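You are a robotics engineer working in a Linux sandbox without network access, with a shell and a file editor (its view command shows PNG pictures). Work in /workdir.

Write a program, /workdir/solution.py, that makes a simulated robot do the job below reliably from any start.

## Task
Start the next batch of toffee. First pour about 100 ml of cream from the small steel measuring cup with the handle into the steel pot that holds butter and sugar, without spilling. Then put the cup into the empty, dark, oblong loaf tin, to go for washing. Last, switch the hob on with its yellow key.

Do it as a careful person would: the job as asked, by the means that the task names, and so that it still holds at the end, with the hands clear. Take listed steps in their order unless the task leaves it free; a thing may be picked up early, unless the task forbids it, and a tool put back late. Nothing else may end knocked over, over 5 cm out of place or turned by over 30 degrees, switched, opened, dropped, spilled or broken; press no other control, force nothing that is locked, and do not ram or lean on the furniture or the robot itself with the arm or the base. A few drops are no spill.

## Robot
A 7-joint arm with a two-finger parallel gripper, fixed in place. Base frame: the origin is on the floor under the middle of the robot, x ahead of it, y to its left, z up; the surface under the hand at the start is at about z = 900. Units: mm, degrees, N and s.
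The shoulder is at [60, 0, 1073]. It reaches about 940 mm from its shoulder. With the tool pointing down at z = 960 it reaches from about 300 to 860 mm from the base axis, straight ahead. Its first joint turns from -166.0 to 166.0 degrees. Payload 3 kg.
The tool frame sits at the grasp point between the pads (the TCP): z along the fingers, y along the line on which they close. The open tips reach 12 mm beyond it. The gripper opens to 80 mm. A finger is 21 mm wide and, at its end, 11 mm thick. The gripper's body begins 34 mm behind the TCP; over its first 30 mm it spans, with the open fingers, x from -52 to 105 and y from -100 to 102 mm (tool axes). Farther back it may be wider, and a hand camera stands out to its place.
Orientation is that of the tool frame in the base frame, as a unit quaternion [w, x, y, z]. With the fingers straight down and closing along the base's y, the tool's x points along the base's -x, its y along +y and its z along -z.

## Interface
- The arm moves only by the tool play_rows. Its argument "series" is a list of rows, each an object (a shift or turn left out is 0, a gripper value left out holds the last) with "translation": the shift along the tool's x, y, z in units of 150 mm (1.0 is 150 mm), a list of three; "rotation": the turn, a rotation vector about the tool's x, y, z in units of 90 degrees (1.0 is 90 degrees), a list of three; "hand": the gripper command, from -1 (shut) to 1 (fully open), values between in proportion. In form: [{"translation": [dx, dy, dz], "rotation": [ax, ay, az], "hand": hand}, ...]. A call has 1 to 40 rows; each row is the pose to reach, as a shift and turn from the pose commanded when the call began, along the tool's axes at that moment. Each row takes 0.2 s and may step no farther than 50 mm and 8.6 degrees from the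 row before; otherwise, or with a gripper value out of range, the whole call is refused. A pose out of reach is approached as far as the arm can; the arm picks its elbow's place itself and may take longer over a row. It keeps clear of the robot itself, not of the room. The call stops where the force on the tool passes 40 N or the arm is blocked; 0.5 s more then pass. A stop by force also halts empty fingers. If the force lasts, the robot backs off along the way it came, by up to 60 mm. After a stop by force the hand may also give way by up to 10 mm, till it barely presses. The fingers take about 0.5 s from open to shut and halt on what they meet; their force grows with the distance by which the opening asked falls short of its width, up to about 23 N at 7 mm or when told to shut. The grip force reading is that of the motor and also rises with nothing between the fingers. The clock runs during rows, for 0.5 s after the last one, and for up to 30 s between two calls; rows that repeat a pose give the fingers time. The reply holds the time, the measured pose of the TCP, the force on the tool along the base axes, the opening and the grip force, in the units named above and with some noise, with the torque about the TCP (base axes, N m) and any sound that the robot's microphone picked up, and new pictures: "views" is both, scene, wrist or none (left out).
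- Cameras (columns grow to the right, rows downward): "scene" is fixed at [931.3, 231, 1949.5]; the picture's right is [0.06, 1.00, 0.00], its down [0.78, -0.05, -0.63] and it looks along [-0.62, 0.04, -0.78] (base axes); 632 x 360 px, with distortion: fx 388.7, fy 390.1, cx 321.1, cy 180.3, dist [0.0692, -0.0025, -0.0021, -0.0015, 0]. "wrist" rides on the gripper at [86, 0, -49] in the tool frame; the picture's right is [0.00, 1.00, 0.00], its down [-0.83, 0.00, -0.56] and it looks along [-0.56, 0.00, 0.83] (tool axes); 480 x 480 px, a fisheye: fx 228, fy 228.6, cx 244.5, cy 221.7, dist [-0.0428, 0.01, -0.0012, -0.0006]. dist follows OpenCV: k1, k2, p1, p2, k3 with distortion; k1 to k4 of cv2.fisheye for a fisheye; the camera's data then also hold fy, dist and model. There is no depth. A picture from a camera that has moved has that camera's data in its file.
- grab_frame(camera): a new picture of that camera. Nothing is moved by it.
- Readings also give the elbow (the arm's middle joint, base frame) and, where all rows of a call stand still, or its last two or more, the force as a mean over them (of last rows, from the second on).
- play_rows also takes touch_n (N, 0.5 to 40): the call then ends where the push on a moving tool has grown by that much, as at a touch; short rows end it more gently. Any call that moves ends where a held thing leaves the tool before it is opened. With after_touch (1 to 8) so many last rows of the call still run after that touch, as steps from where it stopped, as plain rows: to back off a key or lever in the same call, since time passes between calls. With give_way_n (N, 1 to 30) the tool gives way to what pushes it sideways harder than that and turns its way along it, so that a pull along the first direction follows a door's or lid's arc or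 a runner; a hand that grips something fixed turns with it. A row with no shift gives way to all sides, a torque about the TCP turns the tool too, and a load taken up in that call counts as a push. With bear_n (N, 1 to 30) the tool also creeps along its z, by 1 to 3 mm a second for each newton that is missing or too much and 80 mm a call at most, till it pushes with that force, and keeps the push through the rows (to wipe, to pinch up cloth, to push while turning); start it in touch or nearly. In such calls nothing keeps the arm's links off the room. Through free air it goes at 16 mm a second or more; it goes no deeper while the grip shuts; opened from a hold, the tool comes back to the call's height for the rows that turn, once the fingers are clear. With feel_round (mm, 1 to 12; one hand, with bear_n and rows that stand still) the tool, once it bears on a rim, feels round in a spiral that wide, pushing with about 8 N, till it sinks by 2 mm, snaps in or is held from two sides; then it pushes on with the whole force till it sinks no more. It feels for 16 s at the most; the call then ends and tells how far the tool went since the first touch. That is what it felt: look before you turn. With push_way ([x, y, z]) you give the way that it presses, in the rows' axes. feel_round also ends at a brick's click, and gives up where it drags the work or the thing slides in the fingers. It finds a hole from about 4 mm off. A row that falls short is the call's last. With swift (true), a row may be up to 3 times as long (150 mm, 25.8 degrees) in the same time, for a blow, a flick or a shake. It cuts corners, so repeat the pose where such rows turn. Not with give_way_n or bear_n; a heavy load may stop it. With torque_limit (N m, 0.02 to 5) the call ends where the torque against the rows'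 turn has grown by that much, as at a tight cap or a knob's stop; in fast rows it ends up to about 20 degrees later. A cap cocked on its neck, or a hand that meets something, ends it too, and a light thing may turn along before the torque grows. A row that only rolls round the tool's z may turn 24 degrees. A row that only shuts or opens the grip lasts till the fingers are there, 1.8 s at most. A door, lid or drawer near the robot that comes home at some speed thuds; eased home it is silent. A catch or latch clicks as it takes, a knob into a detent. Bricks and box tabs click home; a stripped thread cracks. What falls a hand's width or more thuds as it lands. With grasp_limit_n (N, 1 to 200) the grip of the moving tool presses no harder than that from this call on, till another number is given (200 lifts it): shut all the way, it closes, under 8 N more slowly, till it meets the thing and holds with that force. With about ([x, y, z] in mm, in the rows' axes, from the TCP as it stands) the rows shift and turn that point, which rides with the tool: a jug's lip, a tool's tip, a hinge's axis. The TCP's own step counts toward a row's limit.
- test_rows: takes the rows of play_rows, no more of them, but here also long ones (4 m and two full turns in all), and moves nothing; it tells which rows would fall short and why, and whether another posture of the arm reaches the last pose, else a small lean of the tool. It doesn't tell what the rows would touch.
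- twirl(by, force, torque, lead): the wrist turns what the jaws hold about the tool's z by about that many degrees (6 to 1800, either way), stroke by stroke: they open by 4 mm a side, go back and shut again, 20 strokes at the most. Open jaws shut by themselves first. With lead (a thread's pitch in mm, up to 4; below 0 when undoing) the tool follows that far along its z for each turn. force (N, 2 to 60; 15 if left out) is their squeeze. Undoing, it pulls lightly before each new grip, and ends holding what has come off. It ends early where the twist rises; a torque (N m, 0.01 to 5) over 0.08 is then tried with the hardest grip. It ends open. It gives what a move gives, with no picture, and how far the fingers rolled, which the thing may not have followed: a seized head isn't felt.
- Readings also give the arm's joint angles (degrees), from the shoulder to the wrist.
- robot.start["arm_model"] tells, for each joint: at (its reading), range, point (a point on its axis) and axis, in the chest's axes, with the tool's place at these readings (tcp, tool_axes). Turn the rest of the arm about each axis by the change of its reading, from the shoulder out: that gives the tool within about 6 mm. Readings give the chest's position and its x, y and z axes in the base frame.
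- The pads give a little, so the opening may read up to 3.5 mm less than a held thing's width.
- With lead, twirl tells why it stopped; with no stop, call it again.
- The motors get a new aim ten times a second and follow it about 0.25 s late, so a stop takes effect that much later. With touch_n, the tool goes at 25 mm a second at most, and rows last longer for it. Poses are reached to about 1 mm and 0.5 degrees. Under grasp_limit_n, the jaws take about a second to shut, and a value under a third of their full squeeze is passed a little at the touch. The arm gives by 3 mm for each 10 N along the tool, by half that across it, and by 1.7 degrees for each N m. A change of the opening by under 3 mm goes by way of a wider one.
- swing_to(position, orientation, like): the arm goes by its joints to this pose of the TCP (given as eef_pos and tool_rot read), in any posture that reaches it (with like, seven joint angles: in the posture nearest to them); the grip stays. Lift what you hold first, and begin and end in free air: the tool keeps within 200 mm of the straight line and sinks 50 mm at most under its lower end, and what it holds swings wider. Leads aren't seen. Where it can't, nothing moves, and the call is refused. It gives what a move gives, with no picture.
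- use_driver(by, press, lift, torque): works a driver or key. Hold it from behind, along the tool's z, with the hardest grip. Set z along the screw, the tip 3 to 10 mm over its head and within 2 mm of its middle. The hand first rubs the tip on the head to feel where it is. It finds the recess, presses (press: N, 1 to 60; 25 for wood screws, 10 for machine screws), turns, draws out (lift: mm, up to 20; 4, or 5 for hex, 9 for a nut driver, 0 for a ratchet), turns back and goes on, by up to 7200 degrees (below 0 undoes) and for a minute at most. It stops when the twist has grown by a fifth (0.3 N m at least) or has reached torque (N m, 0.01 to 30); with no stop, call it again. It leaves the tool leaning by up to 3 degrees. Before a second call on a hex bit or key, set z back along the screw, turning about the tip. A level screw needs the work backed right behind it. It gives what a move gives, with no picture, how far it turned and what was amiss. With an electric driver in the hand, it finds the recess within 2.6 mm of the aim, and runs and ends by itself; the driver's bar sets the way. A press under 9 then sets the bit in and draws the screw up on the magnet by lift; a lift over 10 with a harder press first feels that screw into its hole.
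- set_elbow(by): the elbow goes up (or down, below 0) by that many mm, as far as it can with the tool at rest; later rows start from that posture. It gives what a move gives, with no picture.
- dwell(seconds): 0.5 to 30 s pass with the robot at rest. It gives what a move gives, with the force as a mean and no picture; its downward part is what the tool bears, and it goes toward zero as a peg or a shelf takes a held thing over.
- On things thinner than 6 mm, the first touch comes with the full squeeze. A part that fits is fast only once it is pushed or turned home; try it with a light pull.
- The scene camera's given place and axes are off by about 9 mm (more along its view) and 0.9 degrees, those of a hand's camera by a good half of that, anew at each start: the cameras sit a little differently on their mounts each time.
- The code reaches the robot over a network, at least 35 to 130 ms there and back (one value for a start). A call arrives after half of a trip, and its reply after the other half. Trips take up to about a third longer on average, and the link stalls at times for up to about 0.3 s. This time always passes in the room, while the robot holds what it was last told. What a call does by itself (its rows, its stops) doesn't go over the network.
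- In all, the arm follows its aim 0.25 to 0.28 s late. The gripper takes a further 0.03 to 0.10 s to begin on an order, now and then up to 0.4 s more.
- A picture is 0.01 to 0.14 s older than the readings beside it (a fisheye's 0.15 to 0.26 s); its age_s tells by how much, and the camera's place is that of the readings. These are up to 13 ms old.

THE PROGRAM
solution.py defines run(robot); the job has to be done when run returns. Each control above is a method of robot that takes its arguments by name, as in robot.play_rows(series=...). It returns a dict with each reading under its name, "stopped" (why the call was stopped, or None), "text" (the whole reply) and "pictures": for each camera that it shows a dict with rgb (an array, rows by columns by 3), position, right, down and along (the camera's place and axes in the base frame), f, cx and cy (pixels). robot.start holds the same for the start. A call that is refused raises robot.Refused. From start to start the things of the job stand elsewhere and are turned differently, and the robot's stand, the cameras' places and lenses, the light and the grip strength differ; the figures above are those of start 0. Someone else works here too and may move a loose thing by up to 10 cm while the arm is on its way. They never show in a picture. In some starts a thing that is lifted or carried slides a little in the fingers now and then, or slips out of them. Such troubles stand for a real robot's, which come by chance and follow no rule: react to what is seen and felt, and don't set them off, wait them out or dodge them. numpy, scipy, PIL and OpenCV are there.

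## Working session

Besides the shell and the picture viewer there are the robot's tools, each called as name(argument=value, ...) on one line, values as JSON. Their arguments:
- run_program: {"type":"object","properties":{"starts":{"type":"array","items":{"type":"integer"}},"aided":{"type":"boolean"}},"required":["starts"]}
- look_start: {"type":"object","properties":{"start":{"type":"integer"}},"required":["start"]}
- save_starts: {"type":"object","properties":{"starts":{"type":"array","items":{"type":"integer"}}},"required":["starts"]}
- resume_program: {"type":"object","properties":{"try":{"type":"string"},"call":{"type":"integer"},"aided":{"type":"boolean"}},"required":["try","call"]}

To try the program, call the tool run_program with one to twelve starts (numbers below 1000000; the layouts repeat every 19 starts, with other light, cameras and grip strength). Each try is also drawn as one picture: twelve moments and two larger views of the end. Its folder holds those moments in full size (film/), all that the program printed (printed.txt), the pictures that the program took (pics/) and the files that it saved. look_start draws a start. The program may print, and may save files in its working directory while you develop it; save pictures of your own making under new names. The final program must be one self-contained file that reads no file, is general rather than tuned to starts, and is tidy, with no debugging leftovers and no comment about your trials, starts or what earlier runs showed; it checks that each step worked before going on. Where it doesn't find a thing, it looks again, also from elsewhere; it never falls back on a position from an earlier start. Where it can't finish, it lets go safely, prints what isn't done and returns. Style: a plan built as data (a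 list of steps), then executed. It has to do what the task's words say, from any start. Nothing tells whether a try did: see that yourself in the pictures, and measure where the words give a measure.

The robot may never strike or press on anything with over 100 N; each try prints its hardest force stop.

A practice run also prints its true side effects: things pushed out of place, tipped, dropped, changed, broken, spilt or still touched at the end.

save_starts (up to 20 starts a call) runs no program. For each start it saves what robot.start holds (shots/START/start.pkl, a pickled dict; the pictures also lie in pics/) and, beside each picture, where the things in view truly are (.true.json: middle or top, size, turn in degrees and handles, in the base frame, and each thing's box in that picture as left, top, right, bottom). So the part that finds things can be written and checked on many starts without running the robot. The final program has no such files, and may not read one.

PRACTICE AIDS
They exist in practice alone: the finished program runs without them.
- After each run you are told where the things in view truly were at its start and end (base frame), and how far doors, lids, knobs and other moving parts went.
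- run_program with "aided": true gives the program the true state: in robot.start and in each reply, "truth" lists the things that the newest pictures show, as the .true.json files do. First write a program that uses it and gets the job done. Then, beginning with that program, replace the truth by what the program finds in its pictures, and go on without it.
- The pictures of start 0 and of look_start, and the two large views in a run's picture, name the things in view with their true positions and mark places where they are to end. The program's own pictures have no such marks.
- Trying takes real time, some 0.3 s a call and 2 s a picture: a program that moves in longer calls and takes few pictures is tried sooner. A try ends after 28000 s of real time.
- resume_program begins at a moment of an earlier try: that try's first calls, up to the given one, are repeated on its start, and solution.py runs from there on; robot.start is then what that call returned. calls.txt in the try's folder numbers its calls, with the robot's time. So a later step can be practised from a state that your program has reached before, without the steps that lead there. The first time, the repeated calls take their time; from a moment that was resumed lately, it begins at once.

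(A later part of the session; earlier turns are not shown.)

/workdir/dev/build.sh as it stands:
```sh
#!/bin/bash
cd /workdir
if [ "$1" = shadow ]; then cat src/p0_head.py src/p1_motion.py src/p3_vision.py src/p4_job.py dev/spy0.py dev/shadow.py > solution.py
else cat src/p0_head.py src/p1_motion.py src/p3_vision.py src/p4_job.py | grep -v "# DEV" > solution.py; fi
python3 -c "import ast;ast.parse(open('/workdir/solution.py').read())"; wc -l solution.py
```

run_program(starts=[100,101,102,103,104,105,106,107,108,109,110,111])

```text
start 100: the program ran to its end; ended at 300 s after 68 calls; force stops 0; side effects: none; picture: runs/020_start100/film.png
truly, at the start (base frame, mm): measuring cup middle [346.0, 275.0, 926.0], turned -45.0 degrees; steel pot middle [655.0, 360.0, 1040.0], turned -83.0 degrees; loaf tin middle [238.0, 871.0, 935.0], turned 111.0 degrees; hob power key middle [601.0, 159.0, 964.0], slid to -0.0 (shut 0.0, open 2.0)
truly, at the end (base frame, mm): measuring cup middle [240.0, 867.0, 930.0], turned 121.0 degrees; steel pot middle [655.0, 360.0, 1040.0], turned -83.0 degrees; loaf tin middle [238.0, 871.0, 935.0], turned 111.0 degrees; hob power key middle [601.0, 159.0, 964.0], slid to -0.0 (shut 0.0, open 2.0); hob minus key middle [540.0, 219.0, 964.0], slid to -0.0 (shut 0.0, open 2.0); hob plus key middle [567.0, 193.0, 964.0], slid to -0.0 (shut 0.0, open 2.0); butter piece middle [581.0, 352.0, 1066.0], turned -135.0 degrees; butter piece middle [650.0, 371.0, 1058.0], turned -121.0 degrees; butter piece middle [696.0, 336.0, 1063.0], turned -117.0 degrees; induction hob middle [631.0, 336.0, 932.0], turned -45.0 degrees; bench scale power key middle [713.0, 64.0, 939.0], slid to -0.0 (shut 0.0, open 2.0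); bench scale middle [835.0, 88.0, 939.0], turned -45.0 degrees
truly, parts that move: hob power key slides from 0 (shut) to 2 (open) mm: -0 at the start, -0 to 1.3 on the way, -0 at the end; hob minus key slides from 0 (shut) to 2 (open) mm: -0 at the start, -0 to -0 on the way, -0 at the end; hob plus key slides from 0 (shut) to 2 (open) mm: -0 at the start, -0 to -0 on the way, -0 at the end; bench scale power key slides from 0 (shut) to 2 (open) mm: -0 at the start, -0 to -0 on the way, -0 at the end; bench scale tare key slides from 0 (shut) to 2 (open) mm: -0 at the start, -0 to -0 on the way, -0 at the end; cloth drawer slides from 0 (shut) to 400 (open) mm: 0 at the start, 0 to 0 on the way, 0 at the end; thermometer power key slides from 0 (shut) to 2 (open) mm: -0 at the start, -0 to -0 on the way, -0 at the end
poured about 99 ml of the 127 ml in the cup
all steps done

start 101: the program ran to its end; ended at 373 s after 85 calls; force stops 0; side effects: none; picture: runs/020_start101/film.png
truly, at the start (base frame, mm): measuring cup middle [267.0, 504.0, 926.0], turned -47.0 degrees; steel pot middle [620.0, 396.0, 1040.0], turned -83.0 degrees; loaf tin middle [55.0, 663.0, 935.0], turned -49.0 degrees
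truly, at the end (base frame, mm): measuring cup middle [73.0, 654.0, 930.0], turned -37.0 degrees; steel pot middle [620.0, 396.0, 1040.0], turned -83.0 degrees; loaf tin middle [55.0, 663.0, 935.0], turned -49.0 degrees; hob power key middle [565.0, 194.0, 964.0], slid to -0.0 (shut 0.0, open 2.0); hob minus key middle [505.0, 255.0, 964.0], slid to -0.0 (shut 0.0, open 2.0); hob plus key middle [531.0, 228.0, 964.0], slid to -0.0 (shut 0.0, open 2.0); butter piece middle [546.0, 388.0, 1066.0], turned -135.0 degrees; butter piece middle [614.0, 407.0, 1058.0], turned -121.0 degrees; butter piece middle [661.0, 371.0, 1063.0], turned -117.0 degrees; induction hob middle [596.0, 371.0, 932.0], turned -45.0 degrees; butter piece middle [663.0, 430.0, 1042.0], turned -125.0 degrees; bench scale power key middle [678.0, 99.0, 939.0], slid to -0.0 (shut 0.0, open 2.0); bench scale middle [799.0, 123.0, 939.0], turned -45.0 degrees
truly, parts that move: hob plus key slides from 0 (shut) to 2 (open) mm: -0 at the start, -0 to -0 on the way, -0 at the end; hob power key slides from 0 (shut) to 2 (open) mm: -0 at the start, -0 to 1.1 on the way, -0 at the end; hob minus key slides from 0 (shut) to 2 (open) mm: -0 at the start, -0 to -0 on the way, -0 at the end; bench scale power key slides from 0 (shut) to 2 (open) mm: -0 at the start, -0 to -0 on the way, -0 at the end; bench scale tare key slides from 0 (shut) to 2 (open) mm: -0 at the start, -0 to -0 on the way, -0 at the end; cloth drawer slides from 0 (shut) to 400 (open) mm: 0 at the start, 0 to 0 on the way, 0 at the end; thermometer power key slides from 0 (shut) to 2 (open) mm: -0 at the start, -0 to -0 on the way, -0 at the end
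poured about 100 ml of the 120 ml in the cup
all steps done

start 102: the program ran to its end; ended at 301 s after 64 calls; force stops 0; side effects: none; picture: runs/020_start102/film.png
truly, at the start (base frame, mm): measuring cup middle [393.0, 473.0, 926.0], turned 156.0 degrees; steel pot middle [691.0, 325.0, 1040.0], turned -83.0 degrees; loaf tin middle [166.0, 661.0, 935.0], turned -159.0 degrees; hob power key middle [636.0, 123.0, 964.0], slid to -0.0 (shut 0.0, open 2.0)
truly, at the end (base frame, mm): measuring cup middle [176.0, 658.0, 930.0], turned -149.0 degrees; steel pot middle [691.0, 325.0, 1040.0], turned -83.0 degrees; loaf tin middle [166.0, 661.0, 935.0], turned -159.0 degrees; hob power key middle [636.0, 123.0, 964.0], slid to -0.0 (shut 0.0, open 2.0); hob minus key middle [575.0, 184.0, 964.0], slid to -0.0 (shut 0.0, open 2.0); hob plus key middle [602.0, 157.0, 964.0], slid to -0.0 (shut 0.0, open 2.0); butter piece middle [616.0, 317.0, 1066.0], turned -135.0 degrees; butter piece middle [684.0, 262.0, 1059.0], turned -123.0 degrees; butter piece middle [685.0, 336.0, 1058.0], turned -121.0 degrees; muscovado sugar brick middle [663.0, 352.0, 996.0], turned -135.0 degrees; butter piece middle [732.0, 301.0, 1063.0], turned -117.0 degrees; induction hob middle [666.0, 301.0, 932.0], turned -45.0 degrees; butter piece middle [672.0, 386.0, 1043.0], turned -131.0 degrees; butter piece middle [734.0, 360.0, 1042.0], turned -125.0 degrees; bench scale power key middle [749.0, 29.0, 939.0], slid to -0.0 (shut 0.0, open 2.0)
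truly, parts that move: hob power key slides from 0 (shut) to 2 (open) mm: -0 at the start, -0 to 1.3 on the way, -0 at the end; hob minus key slides from 0 (shut) to 2 (open) mm: -0 at the start, -0 to -0 on the way, -0 at the end; hob plus key slides from 0 (shut) to 2 (open) mm: -0 at the start, -0 to -0 on the way, -0 at the end; bench scale power key slides from 0 (shut) to 2 (open) mm: -0 at the start, -0 to -0 on the way, -0 at the end; spice scale tare key slides from 0 (shut) to 2 (open) mm: -0 at the start, -0 to -0 on the way, -0 at the end; spice scale power key slides from 0 (shut) to 2 (open) mm: -0 at the start, -0 to -0 on the way, -0 at the end; calculator plus key slides from 0 (shut) to 2 (open) mm: -0 at the start, -0 to -0 on the way, -0 at the end; calculator equals key slides from 0 (shut) to 2 (open) mm: -0 at the start, -0 to -0 on the way, -0 at the end
poured about 96 ml of the 126 ml in the cup
all steps done

start 103: the program ran to its end; ended at 304 s after 64 calls; force stops 0; side effects: none; picture: runs/020_start103/film.png
truly, at the start (base frame, mm): measuring cup middle [440.0, 649.0, 926.0], turned -30.0 degrees; steel pot middle [691.0, 325.0, 1040.0], turned -83.0 degrees; loaf tin middle [137.0, 792.0, 935.0], turned -134.0 degrees; hob power key middle [636.0, 123.0, 964.0], slid to -0.0 (shut 0.0, open 2.0); recipe sheet middle [695.0, 463.0, 1488.0]; butter piece middle [616.0, 317.0, 1066.0], turned -135.0 degrees
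truly, at the end (base frame, mm): measuring cup middle [143.0, 809.0, 930.0], turned 56.0 degrees; steel pot middle [691.0, 325.0, 1040.0], turned -83.0 degrees; loaf tin middle [137.0, 792.0, 935.0], turned -134.0 degrees; hob power key middle [636.0, 123.0, 964.0], slid to -0.0 (shut 0.0, open 2.0); hob minus key middle [575.0, 184.0, 964.0], slid to -0.0 (shut 0.0, open 2.0); hob plus key middle [602.0, 157.0, 964.0], slid to -0.0 (shut 0.0, open 2.0); butter piece middle [616.0, 317.0, 1066.0], turned -135.0 degrees; butter piece middle [685.0, 336.0, 1058.0], turned -121.0 degrees; butter piece middle [732.0, 301.0, 1063.0], turned -117.0 degrees; induction hob middle [666.0, 301.0, 932.0], turned -45.0 degrees; butter piece middle [734.0, 360.0, 1042.0], turned -125.0 degrees; bench scale power key middle [749.0, 29.0, 939.0], slid to -0.0 (shut 0.0, open 2.0)
truly, parts that move: hob power key slides from 0 (shut) to 2 (open) mm: -0 at the start, -0 to 1.4 on the way, -0 at the end; hob minus key slides from 0 (shut) to 2 (open) mm: -0 at the start, -0 to -0 on the way, -0 at the end; hob plus key slides from 0 (shut) to 2 (open) mm: -0 at the start, -0 to -0 on the way, -0 at the end; bench scale power key slides from 0 (shut) to 2 (open) mm: -0 at the start, -0 to -0 on the way, -0 at the end; calculator clear key slides from 0 (shut) to 2 (open) mm: -0 at the start, -0 to -0 on the way, -0 at the end; calculator one key slides from 0 (shut) to 2 (open) mm: -0 at the start, -0 to -0 on the way, -0 at the end; thermometer power key slides from 0 (shut) to 2 (open) mm: -0 at the start, -0 to -0 on the way, -0 at the end; cloth drawer slides from 0 (shut) to 400 (open) mm: 0 at the start, 0 to 0 on the way, 0 at the end
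poured about 97 ml of the 127 ml in the cup
all steps done

start 104: the program ran to its end; ended at 326 s after 66 calls; force stops 0; side effects: none; picture: runs/020_start104/film.png
truly, at the start (base frame, mm): measuring cup middle [490.0, 75.0, 926.0], turned 49.0 degrees; steel pot middle [718.0, -209.0, 1040.0], turned -128.0 degrees; loaf tin middle [667.0, 487.0, 935.0], turned -17.0 degrees; hob power key middle [537.0, -313.0, 964.0], slid to -0.0 (shut 0.0, open 2.0); butter piece middle [660.0, -162.0, 1066.0], turned -180.0 degrees
truly, at the end (base frame, mm): measuring cup middle [674.0, 482.0, 930.0], turned 173.0 degrees; steel pot middle [718.0, -209.0, 1040.0], turned -128.0 degrees; loaf tin middle [667.0, 487.0, 935.0], turned -17.0 degrees; hob power key middle [537.0, -313.0, 964.0], slid to -0.0 (shut 0.0, open 2.0); hob minus key middle [537.0, -227.0, 964.0], slid to -0.0 (shut 0.0, open 2.0); hob plus key middle [537.0, -265.0, 964.0], slid to -0.0 (shut 0.0, open 2.0); butter piece middle [660.0, -162.0, 1066.0], turned 180.0 degrees; butter piece middle [669.0, -249.0, 1059.0], turned -168.0 degrees; butter piece middle [722.0, -197.0, 1058.0], turned -166.0 degrees; butter piece middle [730.0, -255.0, 1063.0], turned -162.0 degrees; induction hob middle [684.0, -209.0, 932.0], turned -90.0 degrees; bench scale power key middle [550.0, -459.0, 939.0], slid to -0.0 (shut 0.0, open 2.0)
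truly, parts that move: hob power key slides from 0 (shut) to 2 (open) mm: -0 at the start, -0 to 1.4 on the way, -0 at the end; hob minus key slides from 0 (shut) to 2 (open) mm: -0 at the start, -0 to -0 on the way, -0 at the end; hob plus key slides from 0 (shut) to 2 (open) mm: -0 at the start, -0 to -0 on the way, -0 at the end; bench scale power key slides from 0 (shut) to 2 (open) mm: -0 at the start, -0 to -0 on the way, -0 at the end; bench scale tare key slides from 0 (shut) to 2 (open) mm: -0 at the start, -0 to -0 on the way, -0 at the end; calculator clear key slides from 0 (shut) to 2 (open) mm: -0 at the start, -0 to -0 on the way, -0 at the end; cloth drawer slides from 0 (shut) to 400 (open) mm: 0 at the start, 0 to 0 on the way, 0 at the end; thermometer power key slides from 0 (shut) to 2 (open) mm: -0 at the start, -0 to -0 on the way, -0 at the end
poured about 99 ml of the 123 ml in the cup
all steps done

start 105: the program ran to its end; ended at 309 s after 65 calls; force stops 0; side effects: none; picture: runs/020_start105/film.png
truly, at the start (base frame, mm): measuring cup middle [361.0, 308.0, 926.0], turned 173.0 degrees; steel pot middle [518.0, -209.0, 1040.0], turned -128.0 degrees; loaf tin middle [626.0, 387.0, 935.0], turned 40.0 degrees; hob power key middle [337.0, -313.0, 964.0], slid to -0.0 (shut 0.0, open 2.0)
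truly, at the end (base frame, mm): measuring cup middle [634.0, 404.0, 930.0], turned 49.0 degrees; steel pot middle [518.0, -209.0, 1040.0], turned -128.0 degrees; loaf tin middle [626.0, 387.0, 935.0], turned 40.0 degrees; hob power key middle [337.0, -313.0, 964.0], slid to -0.0 (shut 0.0, open 2.0); hob minus key middle [337.0, -227.0, 964.0], slid to -0.0 (shut 0.0, open 2.0); butter piece middle [460.0, -162.0, 1066.0], turned 180.0 degrees; hob plus key middle [337.0, -265.0, 964.0], slid to -0.0 (shut 0.0, open 2.0); butter piece middle [469.0, -249.0, 1059.0], turned -168.0 degrees; butter piece middle [522.0, -197.0, 1058.0], turned -166.0 degrees; muscovado sugar brick middle [518.0, -170.0, 996.0], turned 180.0 degrees; butter piece middle [530.0, -255.0, 1063.0], turned -162.0 degrees; butter piece middle [548.0, -153.0, 1043.0], turned -176.0 degrees; induction hob middle [484.0, -209.0, 932.0], turned -90.0 degrees; muscovado sugar brick middle [518.0, -247.0, 996.0], turned 180.0 degrees; butter piece middle [573.0, -215.0, 1042.0], turned -170.0 degrees; bench scale power key middle [349.0, -459.0, 939.0], slid to -0.0 (shut 0.0, open 2.0)
truly, parts that move: hob power key slides from 0 (shut) to 2 (open) mm: -0 at the start, -0 to 1.2 on the way, -0 at the end; hob minus key slides from 0 (shut) to 2 (open) mm: -0 at the start, -0 to -0 on the way, -0 at the end; hob plus key slides from 0 (shut) to 2 (open) mm: -0 at the start, -0 to -0 on the way, -0 at the end; bench scale power key slides from 0 (shut) to 2 (open) mm: -0 at the start, -0 to -0 on the way, -0 at the end; spice scale tare key slides from 0 (shut) to 2 (open) mm: -0 at the start, -0 to -0 on the way, -0 at the end; calculator plus key slides from 0 (shut) to 2 (open) mm: -0 at the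 start, -0 to -0 on the way, -0 at the end; calculator equals key slides from 0 (shut) to 2 (open) mm: -0 at the start, -0 to -0 on the way, -0 at the end; calculator minus key slides from 0 (shut) to 2 (open) mm: -0 at the start, -0 to -0 on the way, -0 at the end
poured about 97 ml of the 122 ml in the cup
all steps done

start 106: the program ran to its end; ended at 418 s after 92 calls; force stops 0; side effects: spilled 26 ml or g; something was spilt; picture: runs/020_start106/film.png
truly, at the start (base frame, mm): measuring cup middle [365.0, 639.0, 926.0], turned -114.0 degrees; steel pot middle [620.0, 396.0, 1040.0], turned -83.0 degrees; loaf tin middle [148.0, 765.0, 935.0], turned -167.0 degrees; hob power key middle [565.0, 194.0, 964.0], slid to -0.0 (shut 0.0, open 2.0); hob plus key middle [531.0, 228.0, 964.0], slid to -0.0 (shut 0.0, open 2.0)
truly, at the end (base frame, mm): measuring cup middle [140.0, 765.0, 930.0], turned 14.0 degrees; steel pot middle [620.0, 396.0, 1040.0], turned -83.0 degrees; loaf tin middle [148.0, 765.0, 935.0], turned -167.0 degrees; hob power key middle [565.0, 194.0, 964.0], slid to -0.0 (shut 0.0, open 2.0); hob minus key middle [505.0, 255.0, 964.0], slid to -0.0 (shut 0.0, open 2.0); hob plus key middle [531.0, 228.0, 964.0], slid to -0.0 (shut 0.0, open 2.0); butter piece middle [546.0, 388.0, 1066.0], turned -135.0 degrees; butter piece middle [613.0, 333.0, 1059.0], turned -123.0 degrees; butter piece middle [614.0, 407.0, 1058.0], turned -121.0 degrees; butter piece middle [661.0, 371.0, 1063.0], turned -117.0 degrees; induction hob middle [596.0, 371.0, 932.0], turned -45.0 degrees; butter piece middle [601.0, 456.0, 1043.0], turned -131.0 degrees; bench scale power key middle [678.0, 99.0, 939.0],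 slid to -0.0 (shut 0.0, open 2.0); bench scale middle [799.0, 123.0, 939.0], turned -45.0 degrees
truly, parts that move: hob power key slides from 0 (shut) to 2 (open) mm: -0 at the start, -0 to 1.3 on the way, -0 at the end; hob plus key slides from 0 (shut) to 2 (open) mm: -0 at the start, -0 to -0 on the way, -0 at the end; hob minus key slides from 0 (shut) to 2 (open) mm: -0 at the start, -0 to -0 on the way, -0 at the end; bench scale power key slides from 0 (shut) to 2 (open) mm: -0 at the start, -0 to -0 on the way, -0 at the end; bench scale tare key slides from 0 (shut) to 2 (open) mm: -0 at the start, -0 to -0 on the way, -0 at the end; calculator clear key slides from 0 (shut) to 2 (open) mm: -0 at the start, -0 to -0 on the way, -0 at the end; calculator one key slides from 0 (shut) to 2 (open) mm: -0 at the start, -0 to -0 on the way, -0 at the end; thermometer power key slides from 0 (shut) to 2 (open) mm: -0 at the start, -0 to -0 on the way, -0 at the end
could not pick up the cup: the cup slipped out of the fingers
could not pick up the cup: the cup slipped out of the fingers
poured about 98 ml of the 97 ml in the cup
all steps done

start 107: the program ran to its end; ended at 298 s after 63 calls; force stops 0; side effects: none; picture: runs/020_start107/film.png
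truly, at the start (base frame, mm): measuring cup middle [374.0, -248.0, 926.0], turned -13.0 degrees; steel pot middle [618.0, -509.0, 1040.0], turned -128.0 degrees; loaf tin middle [702.0, 161.0, 935.0], turned -154.0 degrees; hob power key middle [437.0, -613.0, 964.0], slid to -0.0 (shut 0.0, open 2.0); recipe sheet middle [718.0, -414.0, 1488.0]
truly, at the end (base frame, mm): measuring cup middle [690.0, 146.0, 930.0], turned -144.0 degrees; steel pot middle [618.0, -509.0, 1040.0], turned -128.0 degrees; loaf tin middle [702.0, 161.0, 935.0], turned -154.0 degrees; hob power key middle [437.0, -613.0, 964.0], slid to -0.0 (shut 0.0, open 2.0); butter piece middle [560.0, -462.0, 1066.0], turned 180.0 degrees; hob minus key middle [437.0, -527.0, 964.0], slid to -0.0 (shut 0.0, open 2.0); hob plus key middle [437.0, -565.0, 964.0], slid to -0.0 (shut 0.0, open 2.0); butter piece middle [569.0, -549.0, 1059.0], turned -168.0 degrees; butter piece middle [622.0, -497.0, 1058.0], turned -166.0 degrees; butter piece middle [630.0, -555.0, 1063.0], turned -162.0 degrees; induction hob middle [584.0, -509.0, 932.0], turned -90.0 degrees; bench scale power key middle [449.0, -759.0, 939.0], slid to -0.0 (shut 0.0, open 2.0)
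truly, parts that move: hob power key slides from 0 (shut) to 2 (open) mm: -0 at the start, -0 to 1.4 on the way, -0 at the end; hob minus key slides from 0 (shut) to 2 (open) mm: -0 at the start, -0 to -0 on the way, -0 at the end; hob plus key slides from 0 (shut) to 2 (open) mm: -0 at the start, -0 to -0 on the way, -0 at the end; calculator plus key slides from 0 (shut) to 2 (open) mm: -0 at the start, -0 to -0 on the way, -0 at the end; bench scale power key slides from 0 (shut) to 2 (open) mm: -0 at the start, -0 to -0 on the way, -0 at the end; calculator equals key slides from 0 (shut) to 2 (open) mm: -0 at the start, -0 to -0 on the way, -0 at the end; calculator zero key slides from 0 (shut) to 2 (open) mm: -0 at the start, -0 to -0 on the way, -0 at the end; calculator minus key slides from 0 (shut) to 2 (open) mm: -0 at the start, -0 to -0 on the way, -0 at the end
poured about 97 ml of the 128 ml in the cup
all steps done

start 108: the program ran to its end; ended at 324 s after 67 calls; force stops 0; side effects: none; picture: runs/020_start108/film.png
truly, at the start (base frame, mm): measuring cup middle [481.0, 525.0, 926.0], turned -111.0 degrees; steel pot middle [691.0, 325.0, 1040.0], turned -83.0 degrees; loaf tin middle [308.0, 757.0, 935.0], turned 44.0 degrees; hob power key middle [636.0, 123.0, 964.0], slid to -0.0 (shut 0.0, open 2.0); recipe sheet middle [695.0, 463.0, 1488.0]
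truly, at the end (base frame, mm): measuring cup middle [323.0, 769.0, 930.0], turned 42.0 degrees; steel pot middle [691.0, 325.0, 1040.0], turned -83.0 degrees; loaf tin middle [308.0, 757.0, 935.0], turned 44.0 degrees; hob power key middle [636.0, 123.0, 964.0], slid to -0.0 (shut 0.0, open 2.0); hob minus key middle [575.0, 184.0, 964.0], slid to -0.0 (shut 0.0, open 2.0); hob plus key middle [602.0, 157.0, 964.0], slid to -0.0 (shut 0.0, open 2.0); butter piece middle [616.0, 317.0, 1066.0], turned -135.0 degrees; butter piece middle [684.0, 262.0, 1059.0], turned -123.0 degrees; butter piece middle [685.0, 336.0, 1058.0], turned -121.0 degrees; muscovado sugar brick middle [663.0, 352.0, 996.0], turned -135.0 degrees; butter piece middle [732.0, 301.0, 1063.0], turned -117.0 degrees; induction hob middle [666.0, 301.0, 932.0], turned -45.0 degrees; muscovado sugar brick middle [718.0, 298.0, 996.0], turned -135.0 degrees; butter piece middle [672.0, 386.0, 1043.0], turned -131.0 degrees; butter piece middle [734.0, 360.0, 1042.0], turned -125.0 degrees; bench scale power key middle [749.0, 29.0, 939.0], slid to -0.0 (shut 0.0, open 2.0)
truly, parts that move: hob power key slides from 0 (shut) to 2 (open) mm: -0 at the start, -0 to 1.3 on the way, -0 at the end; hob minus key slides from 0 (shut) to 2 (open) mm: -0 at the start, -0 to -0 on the way, -0 at the end; hob plus key slides from 0 (shut) to 2 (open) mm: -0 at the start, -0 to -0 on the way, -0 at the end; bench scale power key slides from 0 (shut) to 2 (open) mm: -0 at the start, -0 to -0 on the way, -0 at the end; spice scale tare key slides from 0 (shut) to 2 (open) mm: -0 at the start, -0 to -0 on the way, -0 at the end; calculator plus key slides from 0 (shut) to 2 (open) mm: -0 at the start, -0 to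 -0 on the way, -0 at the end; calculator equals key slides from 0 (shut) to 2 (open) mm: -0 at the start, -0 to -0 on the way, -0 at the end; calculator minus key slides from 0 (shut) to 2 (open) mm: -0 at the start, -0 to -0 on the way, -0 at the end
poured about 98 ml of the 131 ml in the cup
all steps done

start 109: the program ran to its end; ended at 300 s after 64 calls; force stops 0; side effects: none; picture: runs/020_start109/film.png
truly, at the start (base frame, mm): measuring cup middle [353.0, 360.0, 926.0], turned 172.0 degrees; steel pot middle [690.0, 325.0, 1040.0], turned -83.0 degrees; loaf tin middle [327.0, 694.0, 935.0], turned -134.0 degrees; hob power key middle [636.0, 123.0, 964.0], slid to -0.0 (shut 0.0, open 2.0); recipe sheet middle [695.0, 463.0, 1488.0]
truly, at the end (base frame, mm): measuring cup middle [325.0, 683.0, 930.0], turned 34.0 degrees; steel pot middle [690.0, 325.0, 1040.0], turned -83.0 degrees; loaf tin middle [327.0, 694.0, 935.0], turned -134.0 degrees; hob power key middle [636.0, 123.0, 964.0], slid to -0.0 (shut 0.0, open 2.0); hob minus key middle [575.0, 184.0, 964.0], slid to -0.0 (shut 0.0, open 2.0); hob plus key middle [602.0, 157.0, 964.0], slid to -0.0 (shut 0.0, open 2.0); butter piece middle [616.0, 317.0, 1066.0], turned -135.0 degrees; butter piece middle [684.0, 262.0, 1059.0], turned -123.0 degrees; butter piece middle [685.0, 336.0, 1058.0], turned -121.0 degrees; butter piece middle [731.0, 301.0, 1063.0], turned -117.0 degrees; induction hob middle [666.0, 301.0, 932.0], turned -45.0 degrees; butter piece middle [672.0, 386.0, 1043.0], turned -131.0 degrees; butter piece middle [734.0, 360.0, 1042.0], turned -125.0 degrees; bench scale power key middle [749.0, 29.0, 939.0], slid to -0.0 (shut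 0.0, open 2.0)
truly, parts that move: hob power key slides from 0 (shut) to 2 (open) mm: -0 at the start, -0 to 1.5 on the way, -0 at the end; hob minus key slides from 0 (shut) to 2 (open) mm: -0 at the start, -0 to -0 on the way, -0 at the end; hob plus key slides from 0 (shut) to 2 (open) mm: -0 at the start, -0 to -0 on the way, -0 at the end; bench scale power key slides from 0 (shut) to 2 (open) mm: -0 at the start, -0 to -0 on the way, -0 at the end; spice scale power key slides from 0 (shut) to 2 (open) mm: -0 at the start, -0 to -0 on the way, -0 at the end; calculator plus key slides from 0 (shut) to 2 (open) mm: -0 at the start, -0 to -0 on the way, -0 at the end; calculator equals key slides from 0 (shut) to 2 (open) mm: -0 at the start, -0 to -0 on the way, -0 at the end; calculator minus key slides from 0 (shut) to 2 (open) mm: -0 at the start, -0 to -0 on the way, -0 at the end
poured about 99 ml of the 126 ml in the cup
all steps done

start 110: the program ran to its end; ended at 325 s after 68 calls; force stops 0; side effects: none; picture: runs/020_start110/film.png
truly, at the start (base frame, mm): measuring cup middle [524.0, 491.0, 926.0], turned 29.0 degrees; steel pot middle [691.0, 325.0, 1040.0], turned -83.0 degrees; loaf tin middle [246.0, 631.0, 935.0], turned -86.0 degrees; hob power key middle [636.0, 123.0, 964.0], slid to -0.0 (shut 0.0, open 2.0)
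truly, at the end (base frame, mm): measuring cup middle [240.0, 639.0, 930.0], turned -97.0 degrees; steel pot middle [691.0, 325.0, 1040.0], turned -83.0 degrees; loaf tin middle [246.0, 631.0, 935.0], turned -86.0 degrees; hob power key middle [636.0, 123.0, 964.0], slid to -0.0 (shut 0.0, open 2.0); hob minus key middle [575.0, 184.0, 964.0], slid to -0.0 (shut 0.0, open 2.0); hob plus key middle [602.0, 157.0, 964.0], slid to -0.0 (shut 0.0, open 2.0); butter piece middle [616.0, 317.0, 1066.0], turned -135.0 degrees; butter piece middle [684.0, 262.0, 1059.0], turned -123.0 degrees; butter piece middle [685.0, 336.0, 1058.0], turned -121.0 degrees; butter piece middle [732.0, 301.0, 1063.0], turned -117.0 degrees; induction hob middle [666.0, 301.0, 932.0], turned -45.0 degrees; butter piece middle [672.0, 386.0, 1043.0], turned -131.0 degrees; butter piece middle [734.0, 360.0, 1042.0], turned -125.0 degrees; bench scale power key middle [749.0, 29.0, 939.0], slid to -0.0 (shut 0.0, open 2.0)
truly, parts that move: hob power key slides from 0 (shut) to 2 (open) mm: -0 at the start, -0 to 1.3 on the way, -0 at the end; hob minus key slides from 0 (shut) to 2 (open) mm: -0 at the start, -0 to -0 on the way, -0 at the end; hob plus key slides from 0 (shut) to 2 (open) mm: -0 at the start, -0 to -0 on the way, -0 at the end; bench scale power key slides from 0 (shut) to 2 (open) mm: -0 at the start, -0 to -0 on the way, -0 at the end; spice scale tare key slides from 0 (shut) to 2 (open) mm: -0 at the start, -0 to -0 on the way, -0 at the end; calculator plus key slides from 0 (shut) to 2 (open) mm: -0 at the start, -0 to -0 on the way, -0 at the end; calculator equals key slides from 0 (shut) to 2 (open) mm: -0 at the start, -0 to -0 on the way, -0 at the end; calculator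 minus key slides from 0 (shut) to 2 (open) mm: -0 at the start, -0 to -0 on the way, -0 at the end
poured about 99 ml of the 122 ml in the cup
all steps done

start 111: the program ran to its end; ended at 313 s after 66 calls; force stops 0; side effects: none; picture: runs/020_start111/film.png
truly, at the start (base frame, mm): measuring cup middle [259.0, 426.0, 926.0], turned -65.0 degrees; steel pot middle [620.0, 396.0, 1040.0], turned -83.0 degrees; loaf tin middle [259.0, 876.0, 935.0], turned 9.0 degrees; hob power key middle [565.0, 194.0, 964.0], slid to -0.0 (shut 0.0, open 2.0)
truly, at the end (base frame, mm): measuring cup middle [254.0, 890.0, 930.0], turned 19.0 degrees; steel pot middle [620.0, 396.0, 1040.0], turned -83.0 degrees; loaf tin middle [259.0, 876.0, 935.0], turned 9.0 degrees; hob power key middle [565.0, 194.0, 964.0], slid to -0.0 (shut 0.0, open 2.0); hob minus key middle [505.0, 255.0, 964.0], slid to -0.0 (shut 0.0, open 2.0); hob plus key middle [531.0, 228.0, 964.0], slid to -0.0 (shut 0.0, open 2.0); butter piece middle [546.0, 388.0, 1066.0], turned -135.0 degrees; butter piece middle [613.0, 333.0, 1059.0], turned -123.0 degrees; butter piece middle [614.0, 407.0, 1058.0], turned -121.0 degrees; butter piece middle [661.0, 372.0, 1063.0], turned -117.0 degrees; muscovado sugar brick middle [647.0, 368.0, 996.0], turned -135.0 degrees; induction hob middle [596.0, 372.0, 932.0], turned -45.0 degrees; butter piece middle [601.0, 456.0, 1043.0], turned -131.0 degrees; butter piece middle [663.0, 430.0, 1042.0], turned -125.0 degrees; bench scale power key middle [678.0, 100.0, 939.0], slid to -0.0 (shut 0.0, open 2.0); bench scale middle [799.0, 124.0, 939.0], turned -45.0 degrees
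truly, parts that move: hob power key slides from 0 (shut) to 2 (open) mm: -0 at the start, -0 to 1.4 on the way, -0 at the end; hob minus key slides from 0 (shut) to 2 (open) mm: -0 at the start, -0 to -0 on the way, -0 at the end; hob plus key slides from 0 (shut) to 2 (open) mm: -0 at the start, -0 to -0 on the way, -0 at the end; bench scale power key slides from 0 (shut) to 2 (open) mm: -0 at the start, -0 to -0 on the way, -0 at the end; cloth drawer slides from 0 (shut) to 400 (open) mm: 0 at the start, 0 to 0 on the way, 0 at the end; thermometer power key slides from 0 (shut) to 2 (open) mm: -0 at the start, -0 to -0 on the way, -0 at the end
poured about 100 ml of the 119 ml in the cup
all steps done
```

View /workdir/runs/020_start106/film.png

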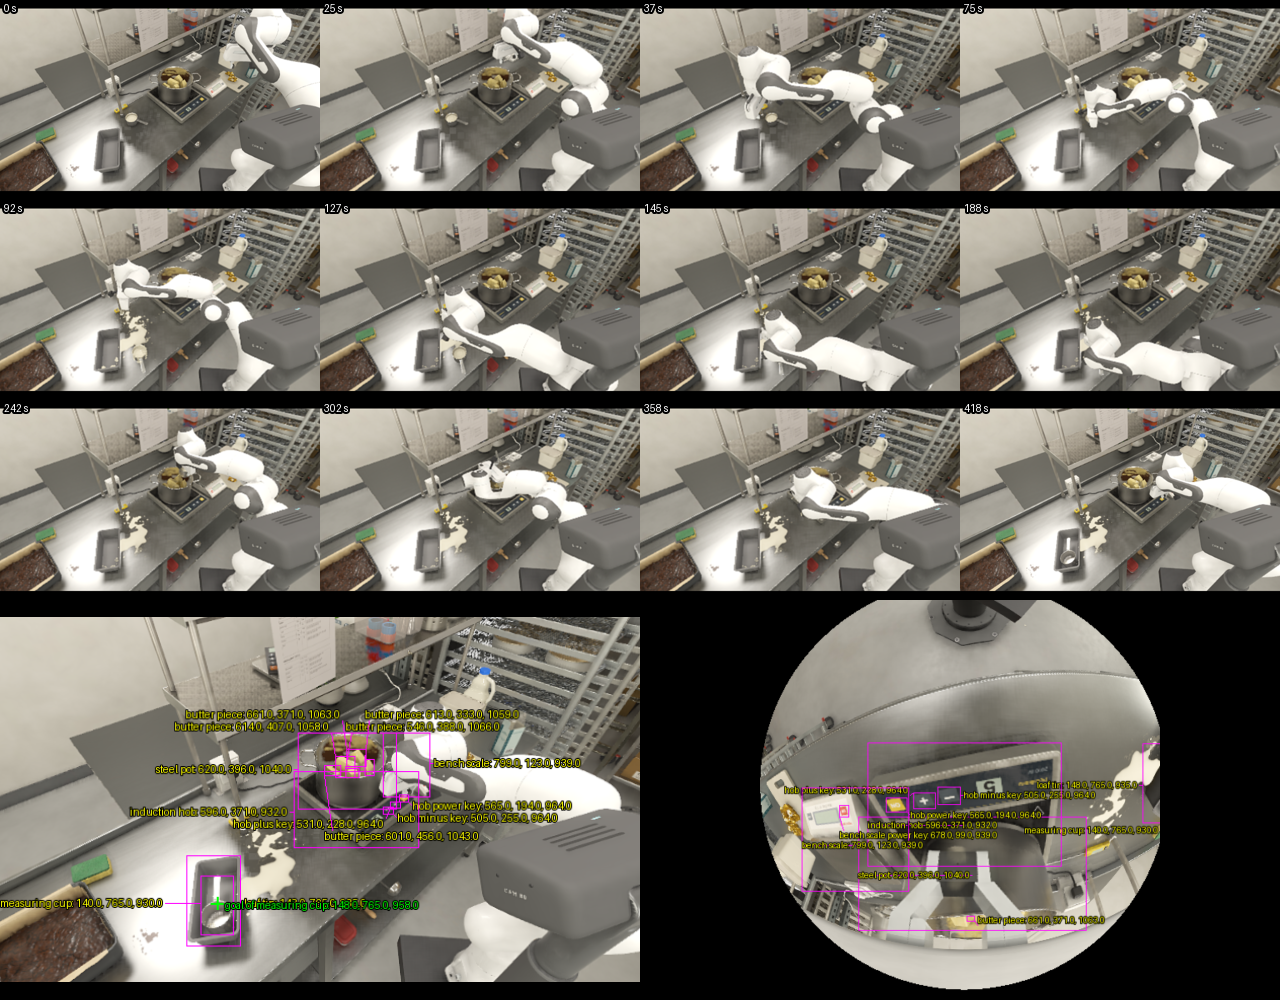

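```bash
cd /workdir/runs; ls 020_start106 020_start106/pics | head -80; paste <(cat 020_start106/calls.txt) <(cat 020_start101/calls.txt) | cut -c1-120; cat ../dev/mont.py
```

```text
020_start106:
calls.txt
film
film.png
pics
printed.txt
solution.py

020_start106/pics:
000_scene.json
000_scene.png
000_wrist.json
000_wrist.png
002_wrist.json
002_wrist.png
005_wrist.json
005_wrist.png
007_wrist.json
007_wrist.png
010_wrist.json
010_wrist.png
013_wrist.json
013_wrist.png
016_wrist.json
016_wrist.png
019_wrist.json
019_wrist.png
021_wrist.json
021_wrist.png
025_wrist.json
025_wrist.png
032_wrist.json
032_wrist.png
037_wrist.json
037_wrist.png
041_wrist.json
041_wrist.png
044_wrist.json
044_wrist.png
048_wrist.json
048_wrist.png
054_wrist.json
054_wrist.png
059_wrist.json
059_wrist.png
062_wrist.json
062_wrist.png
066_wrist.json
066_wrist.png
072_wrist.json
072_wrist.png
078_wrist.json
078_wrist.png
092_wrist.json
092_wrist.png
097_wrist.json
097_wrist.png
103_wrist.json
103_wrist.png
111_wrist.json
111_wrist.png
115_wrist.json
115_wrist.png
121_wrist.json
121_wrist.png
1 1.4 s play_rows	1 1.4 s play_rows
2 2.1 s play_rows	2 2.1 s play_rows
3 8.4 s play_rows	3 9.8 s play_rows
4 9.1 s play_rows	4 10.6 s play_rows
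5 12.5 s play_rows	5 14.1 s play_rows
6 13.3 s play_rows	6 14.8 s play_rows
7 18.1 s play_rows	7 19.8 s play_rows
8 18.9 s play_rows	8 20.6 s play_rows
9 24.6 s play_rows	9 26.2 s play_rows
10 25.4 s play_rows	10 27.0 s play_rows
11 31.1 s play_rows	11 33.0 s play_rows
12 31.9 s play_rows	12 33.7 s play_rows
13 36.5 s play_rows	13 38.0 s play_rows
14 37.2 s play_rows	14 38.7 s play_rows
15 41.2 s play_rows	15 43.0 s play_rows
16 41.9 s play_rows	16 43.8 s play_rows
17 68.8 s play_rows	17 64.9 s play_rows
18 69.5 s play_rows	18 66.9 s play_rows
19 72.2 s play_rows	19 67.7 s play_rows
20 75.3 s play_rows	20 70.4 s play_rows
21 78.9 s play_rows	21 73.5 s play_rows
22 80.4 s play_rows	22 76.9 s play_rows
23 81.2 s play_rows	23 78.5 s play_rows
24 86.5 s play_rows	24 79.2 s play_rows
25 89.5 s play_rows	25 84.9 s play_rows
26 91.2 s play_rows	26 91.1 s play_rows
27 92.0 s play_rows	27 96.4 s play_rows
28 98.0 s play_rows	28 98.2 s play_rows
29 98.8 s play_rows	29 99.0 s play_rows
30 107.0 s play_rows	30 105.9 s play_rows
31 107.8 s play_rows	31 108.5 s dwell
32 126.9 s play_rows	32 129.0 s dwell
33 128.8 s play_rows	33 149.6 s dwell
34 129.6 s play_rows	34 155.7 s play_rows
35 132.2 s play_rows	35 161.9 s play_rows
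36 135.4 s play_rows	36 164.5 s dwell
37 138.9 s play_rows	37 185.0 s dwell
38 140.5 s play_rows	38 185.8 s play_rows
39 141.2 s play_rows	39 194.1 s play_rows
40 145.2 s play_rows	40 196.6 s dwell
41 148.2 s play_rows	41 217.2 s dwell
42 149.9 s play_rows	42 217.9 s play_rows
43 150.7 s play_rows	43 228.6 s play_rows
44 156.9 s play_rows	44 231.1 s dwell
45 157.6 s play_rows	45 236.7 s play_rows
46 176.3 s play_rows	46 241.3 s play_rows
47 178.3 s play_rows	47 244.2 s play_rows
48 179.0 s play_rows	48 245.8 s play_rows
49 181.8 s play_rows	49 252.8 s play_rows
50 184.9 s play_rows	50 254.2 s play_rows
51 188.4 s play_rows	51 257.7 s play_rows
52 190.0 s play_rows	52 261.2 s play_rows
53 190.8 s play_rows	53 262.5 s play_rows
54 196.5 s play_rows	54 263.3 s play_rows
55 202.0 s play_rows	55 267.7 s play_rows
56 209.2 s play_rows	56 268.5 s play_rows
57 210.9 s play_rows	57 283.3 s play_rows
58 211.7 s play_rows	58 285.2 s play_rows
59 218.9 s play_rows	59 286.0 s play_rows
60 221.4 s dwell	60 288.7 s play_rows
61 242.0 s dwell	61 291.8 s play_rows
62 262.5 s dwell	62 295.2 s play_rows
63 270.9 s play_rows	63 296.7 s play_rows
64 279.3 s play_rows	64 297.6 s play_rows
65 281.8 s dwell	65 303.1 s play_rows
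66 302.3 s dwell	66 310.4 s play_rows
67 303.1 s play_rows	67 315.0 s play_rows
68 311.2 s play_rows	68 317.8 s play_rows
69 313.8 s dwell	69 318.5 s play_rows
70 334.3 s dwell	70 324.9 s play_rows
71 335.1 s play_rows	71 331.7 s play_rows
72 345.7 s play_rows	72 333.1 s play_rows
73 348.2 s dwell	73 336.6 s play_rows
74 358.4 s play_rows	74 340.0 s play_rows
75 363.3 s play_rows	75 342.6 s play_rows
76 364.1 s play_rows	76 343.3 s play_rows
77 370.4 s play_rows	77 348.2 s play_rows
78 377.6 s play_rows	78 354.5 s play_rows
79 378.9 s play_rows	79 355.3 s play_rows
80 382.5 s play_rows	80 360.2 s play_rows
81 386.0 s play_rows	81 363.1 s play_rows
82 389.6 s play_rows	82 366.0 s play_rows
83 390.3 s play_rows	83 369.0 s play_rows
84 395.4 s play_rows	84 372.6 s play_rows
85 400.1 s play_rows	85 373.4 s play_rows
86 400.9 s play_rows	
87 404.6 s play_rows	
88 407.4 s play_rows	
89 410.7 s play_rows	
90 413.6 s play_rows	
91 416.9 s play_rows	
92 417.7 s play_rows	
import sys,glob
from PIL import Image, ImageDraw
def mont(files,out,cols=3,scale=1.0,crop=None):
    ims=[Image.open(f).convert('RGB') if isinstance(f,str) else Image.fromarray(f) for f in files]
    if crop: ims=[i.crop(crop) for i in ims]
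    ims=[i.resize((int(i.width*scale),int(i.height*scale)),Image.LANCZOS) for i in ims]
    w=max(i.width for i in ims);h=max(i.height for i in ims)
    W=Image.new('RGB',(w*cols,h*((len(ims)+cols-1)//cols)))
    for k,i in enumerate(ims):
        W.paste(i,((k%cols)*w,(k//cols)*h))
        ImageDraw.Draw(W).text(((k%cols)*w+3,(k//cols)*h+3),files[k][-28:] if isinstance(files[k],str) else str(k),fill=(255,0,0))
    W.save(out)
if __name__=='__main__':
    mont(sys.argv[4:],sys.argv[1],int(sys.argv[2]),float(sys.argv[3]))
```

```bash
cd /workdir/runs/020_start106/pics; python3 ../../../dev/mont.py /tmp/a.png 4 0.9 025_wrist.png 032_wrist.png 037_wrist.png 044_wrist.png 048_wrist.png 054_wrist.png 059_wrist.png 072_wrist.png; cd /workdir; dev/build.sh shadow
```

```text
1256 solution.py
```

View /tmp/a.png

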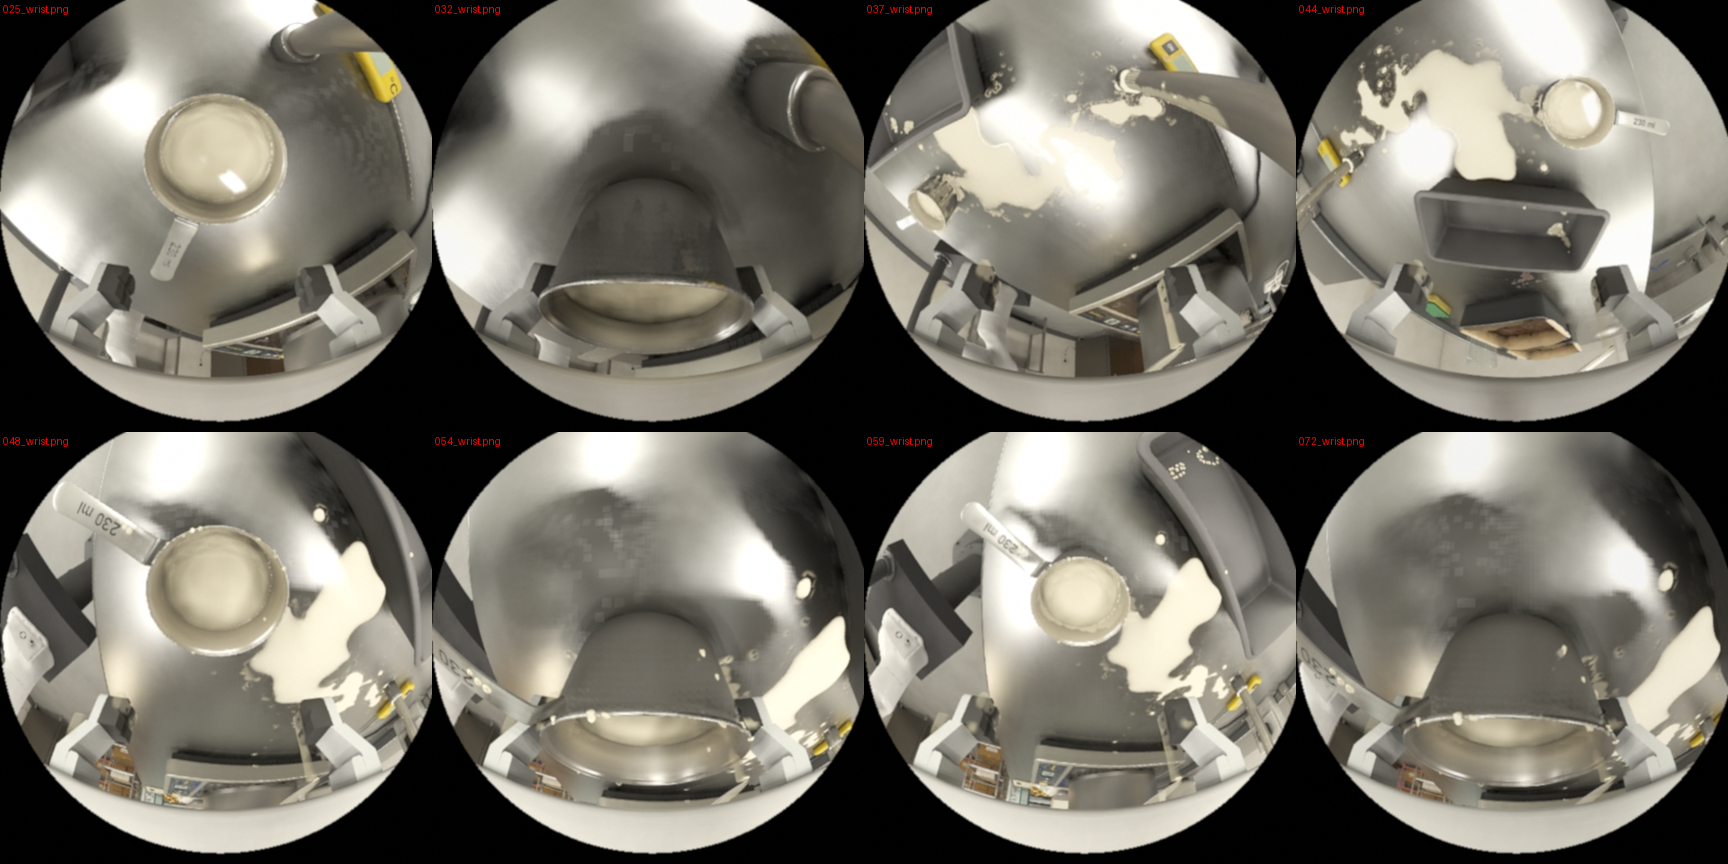

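run_program(starts=[106,101], aided=true)

```text
start 106: the program ran to its end; ended at 291 s after 62 calls; force stops 0; side effects: none; picture: runs/021_start106/film.png
truly, at the start (base frame, mm): measuring cup middle [365.0, 639.0, 926.0], turned -114.0 degrees; steel pot middle [620.0, 396.0, 1040.0], turned -83.0 degrees; loaf tin middle [148.0, 765.0, 935.0], turned -167.0 degrees; hob power key middle [565.0, 194.0, 964.0], slid to -0.0 (shut 0.0, open 2.0); hob plus key middle [531.0, 228.0, 964.0], slid to -0.0 (shut 0.0, open 2.0)
truly, at the end (base frame, mm): measuring cup middle [138.0, 778.0, 930.0], turned 32.0 degrees; steel pot middle [620.0, 396.0, 1040.0], turned -83.0 degrees; loaf tin middle [148.0, 765.0, 935.0], turned -167.0 degrees; hob power key middle [565.0, 194.0, 964.0], slid to -0.0 (shut 0.0, open 2.0); hob minus key middle [505.0, 255.0, 964.0], slid to -0.0 (shut 0.0, open 2.0); hob plus key middle [531.0, 228.0, 964.0], slid to -0.0 (shut 0.0, open 2.0); butter piece middle [546.0, 388.0, 1066.0], turned -135.0 degrees; butter piece middle [613.0, 333.0, 1059.0], turned -123.0 degrees; butter piece middle [614.0, 407.0, 1058.0], turned -121.0 degrees; butter piece middle [661.0, 371.0, 1063.0], turned -117.0 degrees; induction hob middle [596.0, 371.0, 932.0], turned -45.0 degrees; butter piece middle [601.0, 456.0, 1043.0], turned -131.0 degrees; bench scale power key middle [678.0, 99.0, 939.0], slid to -0.0 (shut 0.0, open 2.0); bench scale middle [799.0, 123.0, 939.0], turned -45.0 degrees
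truly, parts that move: hob power key slides from 0 (shut) to 2 (open) mm: -0 at the start, -0 to 1.3 on the way, -0 at the end; hob plus key slides from 0 (shut) to 2 (open) mm: -0 at the start, -0 to -0 on the way, -0 at the end; hob minus key slides from 0 (shut) to 2 (open) mm: -0 at the start, -0 to -0 on the way, -0 at the end; bench scale power key slides from 0 (shut) to 2 (open) mm: -0 at the start, -0 to -0 on the way, -0 at the end; bench scale tare key slides from 0 (shut) to 2 (open) mm: -0 at the start, -0 to -0 on the way, -0 at the end; calculator clear key slides from 0 (shut) to 2 (open) mm: -0 at the start, -0 to -0 on the way, -0 at the end; calculator one key slides from 0 (shut) to 2 (open) mm: -0 at the start, -0 to -0 on the way, -0 at the end; thermometer power key slides from 0 (shut) to 2 (open) mm: -0 at the start, -0 to -0 on the way, -0 at the end
poured about 101 ml of the 123 ml in the cup
cal (-0.6,0.3,-0) pot 1.78(-1.3,1.6,-0) tin 1.63(-7.1,0.0,-1) cup (1.6,0.2,1) tin 1.73(0.3,-1.8,-1) B 1.79(3.2,0.8,1) [0.43 -1,-1 1/0] [0.46 -1,1 4/3] P 1.08(3.5,-6.0,-0) [0.44 0,0 53/54] [0.41 -3,4 64/63]
[0.48 2,1 1/1] T 1.36(-1.6,-0.3,-0) [0.54 2,1 7/7] T 1.31(-1.4,-0.4,-0) tin 1.56(-7.8,-0.5,-1) in 2.26 tilt 0 H 2.68(-0.3,0.2,-0) H 2.69(-0.4,0.2,-0) lcd 0.81
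all steps done

start 101: the program ran to its end; ended at 359 s after 85 calls; force stops 0; side effects: none; picture: runs/021_start101/film.png
truly, at the start (base frame, mm): measuring cup middle [267.0, 504.0, 926.0], turned -47.0 degrees; steel pot middle [620.0, 396.0, 1040.0], turned -83.0 degrees; loaf tin middle [55.0, 663.0, 935.0], turned -49.0 degrees
truly, at the end (base frame, mm): measuring cup middle [67.0, 649.0, 930.0], turned -49.0 degrees; steel pot middle [620.0, 396.0, 1040.0], turned -83.0 degrees; loaf tin middle [55.0, 663.0, 935.0], turned -49.0 degrees; hob power key middle [565.0, 194.0, 964.0], slid to -0.0 (shut 0.0, open 2.0); hob minus key middle [505.0, 255.0, 964.0], slid to -0.0 (shut 0.0, open 2.0); hob plus key middle [531.0, 228.0, 964.0], slid to -0.0 (shut 0.0, open 2.0); butter piece middle [546.0, 388.0, 1066.0], turned -135.0 degrees; butter piece middle [613.0, 333.0, 1059.0], turned -123.0 degrees; butter piece middle [614.0, 407.0, 1058.0], turned -121.0 degrees; butter piece middle [661.0, 371.0, 1063.0], turned -117.0 degrees; induction hob middle [596.0, 371.0, 932.0], turned -45.0 degrees; butter piece middle [663.0, 430.0, 1042.0], turned -125.0 degrees; bench scale power key middle [678.0, 99.0, 939.0], slid to -0.0 (shut 0.0, open 2.0); bench scale middle [799.0, 123.0, 939.0], turned -45.0 degrees
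truly, parts that move: hob plus key slides from 0 (shut) to 2 (open) mm: -0 at the start, -0 to -0 on the way, -0 at the end; hob power key slides from 0 (shut) to 2 (open) mm: -0 at the start, -0 to 1.4 on the way, -0 at the end; hob minus key slides from 0 (shut) to 2 (open) mm: -0 at the start, -0 to -0 on the way, -0 at the end; bench scale power key slides from 0 (shut) to 2 (open) mm: -0 at the start, -0 to -0 on the way, -0 at the end; bench scale tare key slides from 0 (shut) to 2 (open) mm: -0 at the start, -0 to -0 on the way, -0 at the end; cloth drawer slides from 0 (shut) to 400 (open) mm: 0 at the start, 0 to 0 on the way, 0 at the end; thermometer power key slides from 0 (shut) to 2 (open) mm: -0 at the start, -0 to -0 on the way, -0 at the end
poured about 99 ml of the 123 ml in the cup
cal (-0.3,-0.2,-0) pot 1.66(0.7,2.3,-0) tin 1.62(-0.0,0.3,0) cup (1.0,0.7,-0) tin 1.76(-0.1,0.7,0) B 1.99(0.5,-0.1,-0) [0.46 -0,-1 1/0] [0.53 0,-0 1/1] P 1.27(1.6,1.6,-0) [0.50 -0,-0 55/55] [0.46 -1,-0 62/63]
cup (1.1,-0.2,-1) tin 1.74(0.9,0.0,-0) B 1.57(0.8,-1.6,-1) [0.52 1,-0 0/0] [0.51 1,1 1/0] T 1.41(-0.6,-1.1,0) tin 1.79(-0.5,0.4,0) in 2.36 tilt 0 H 2.66(-0.4,-0.3,-0) H 2.67(-0.3,-0.3,-0) lcd 0.77
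all steps done
```

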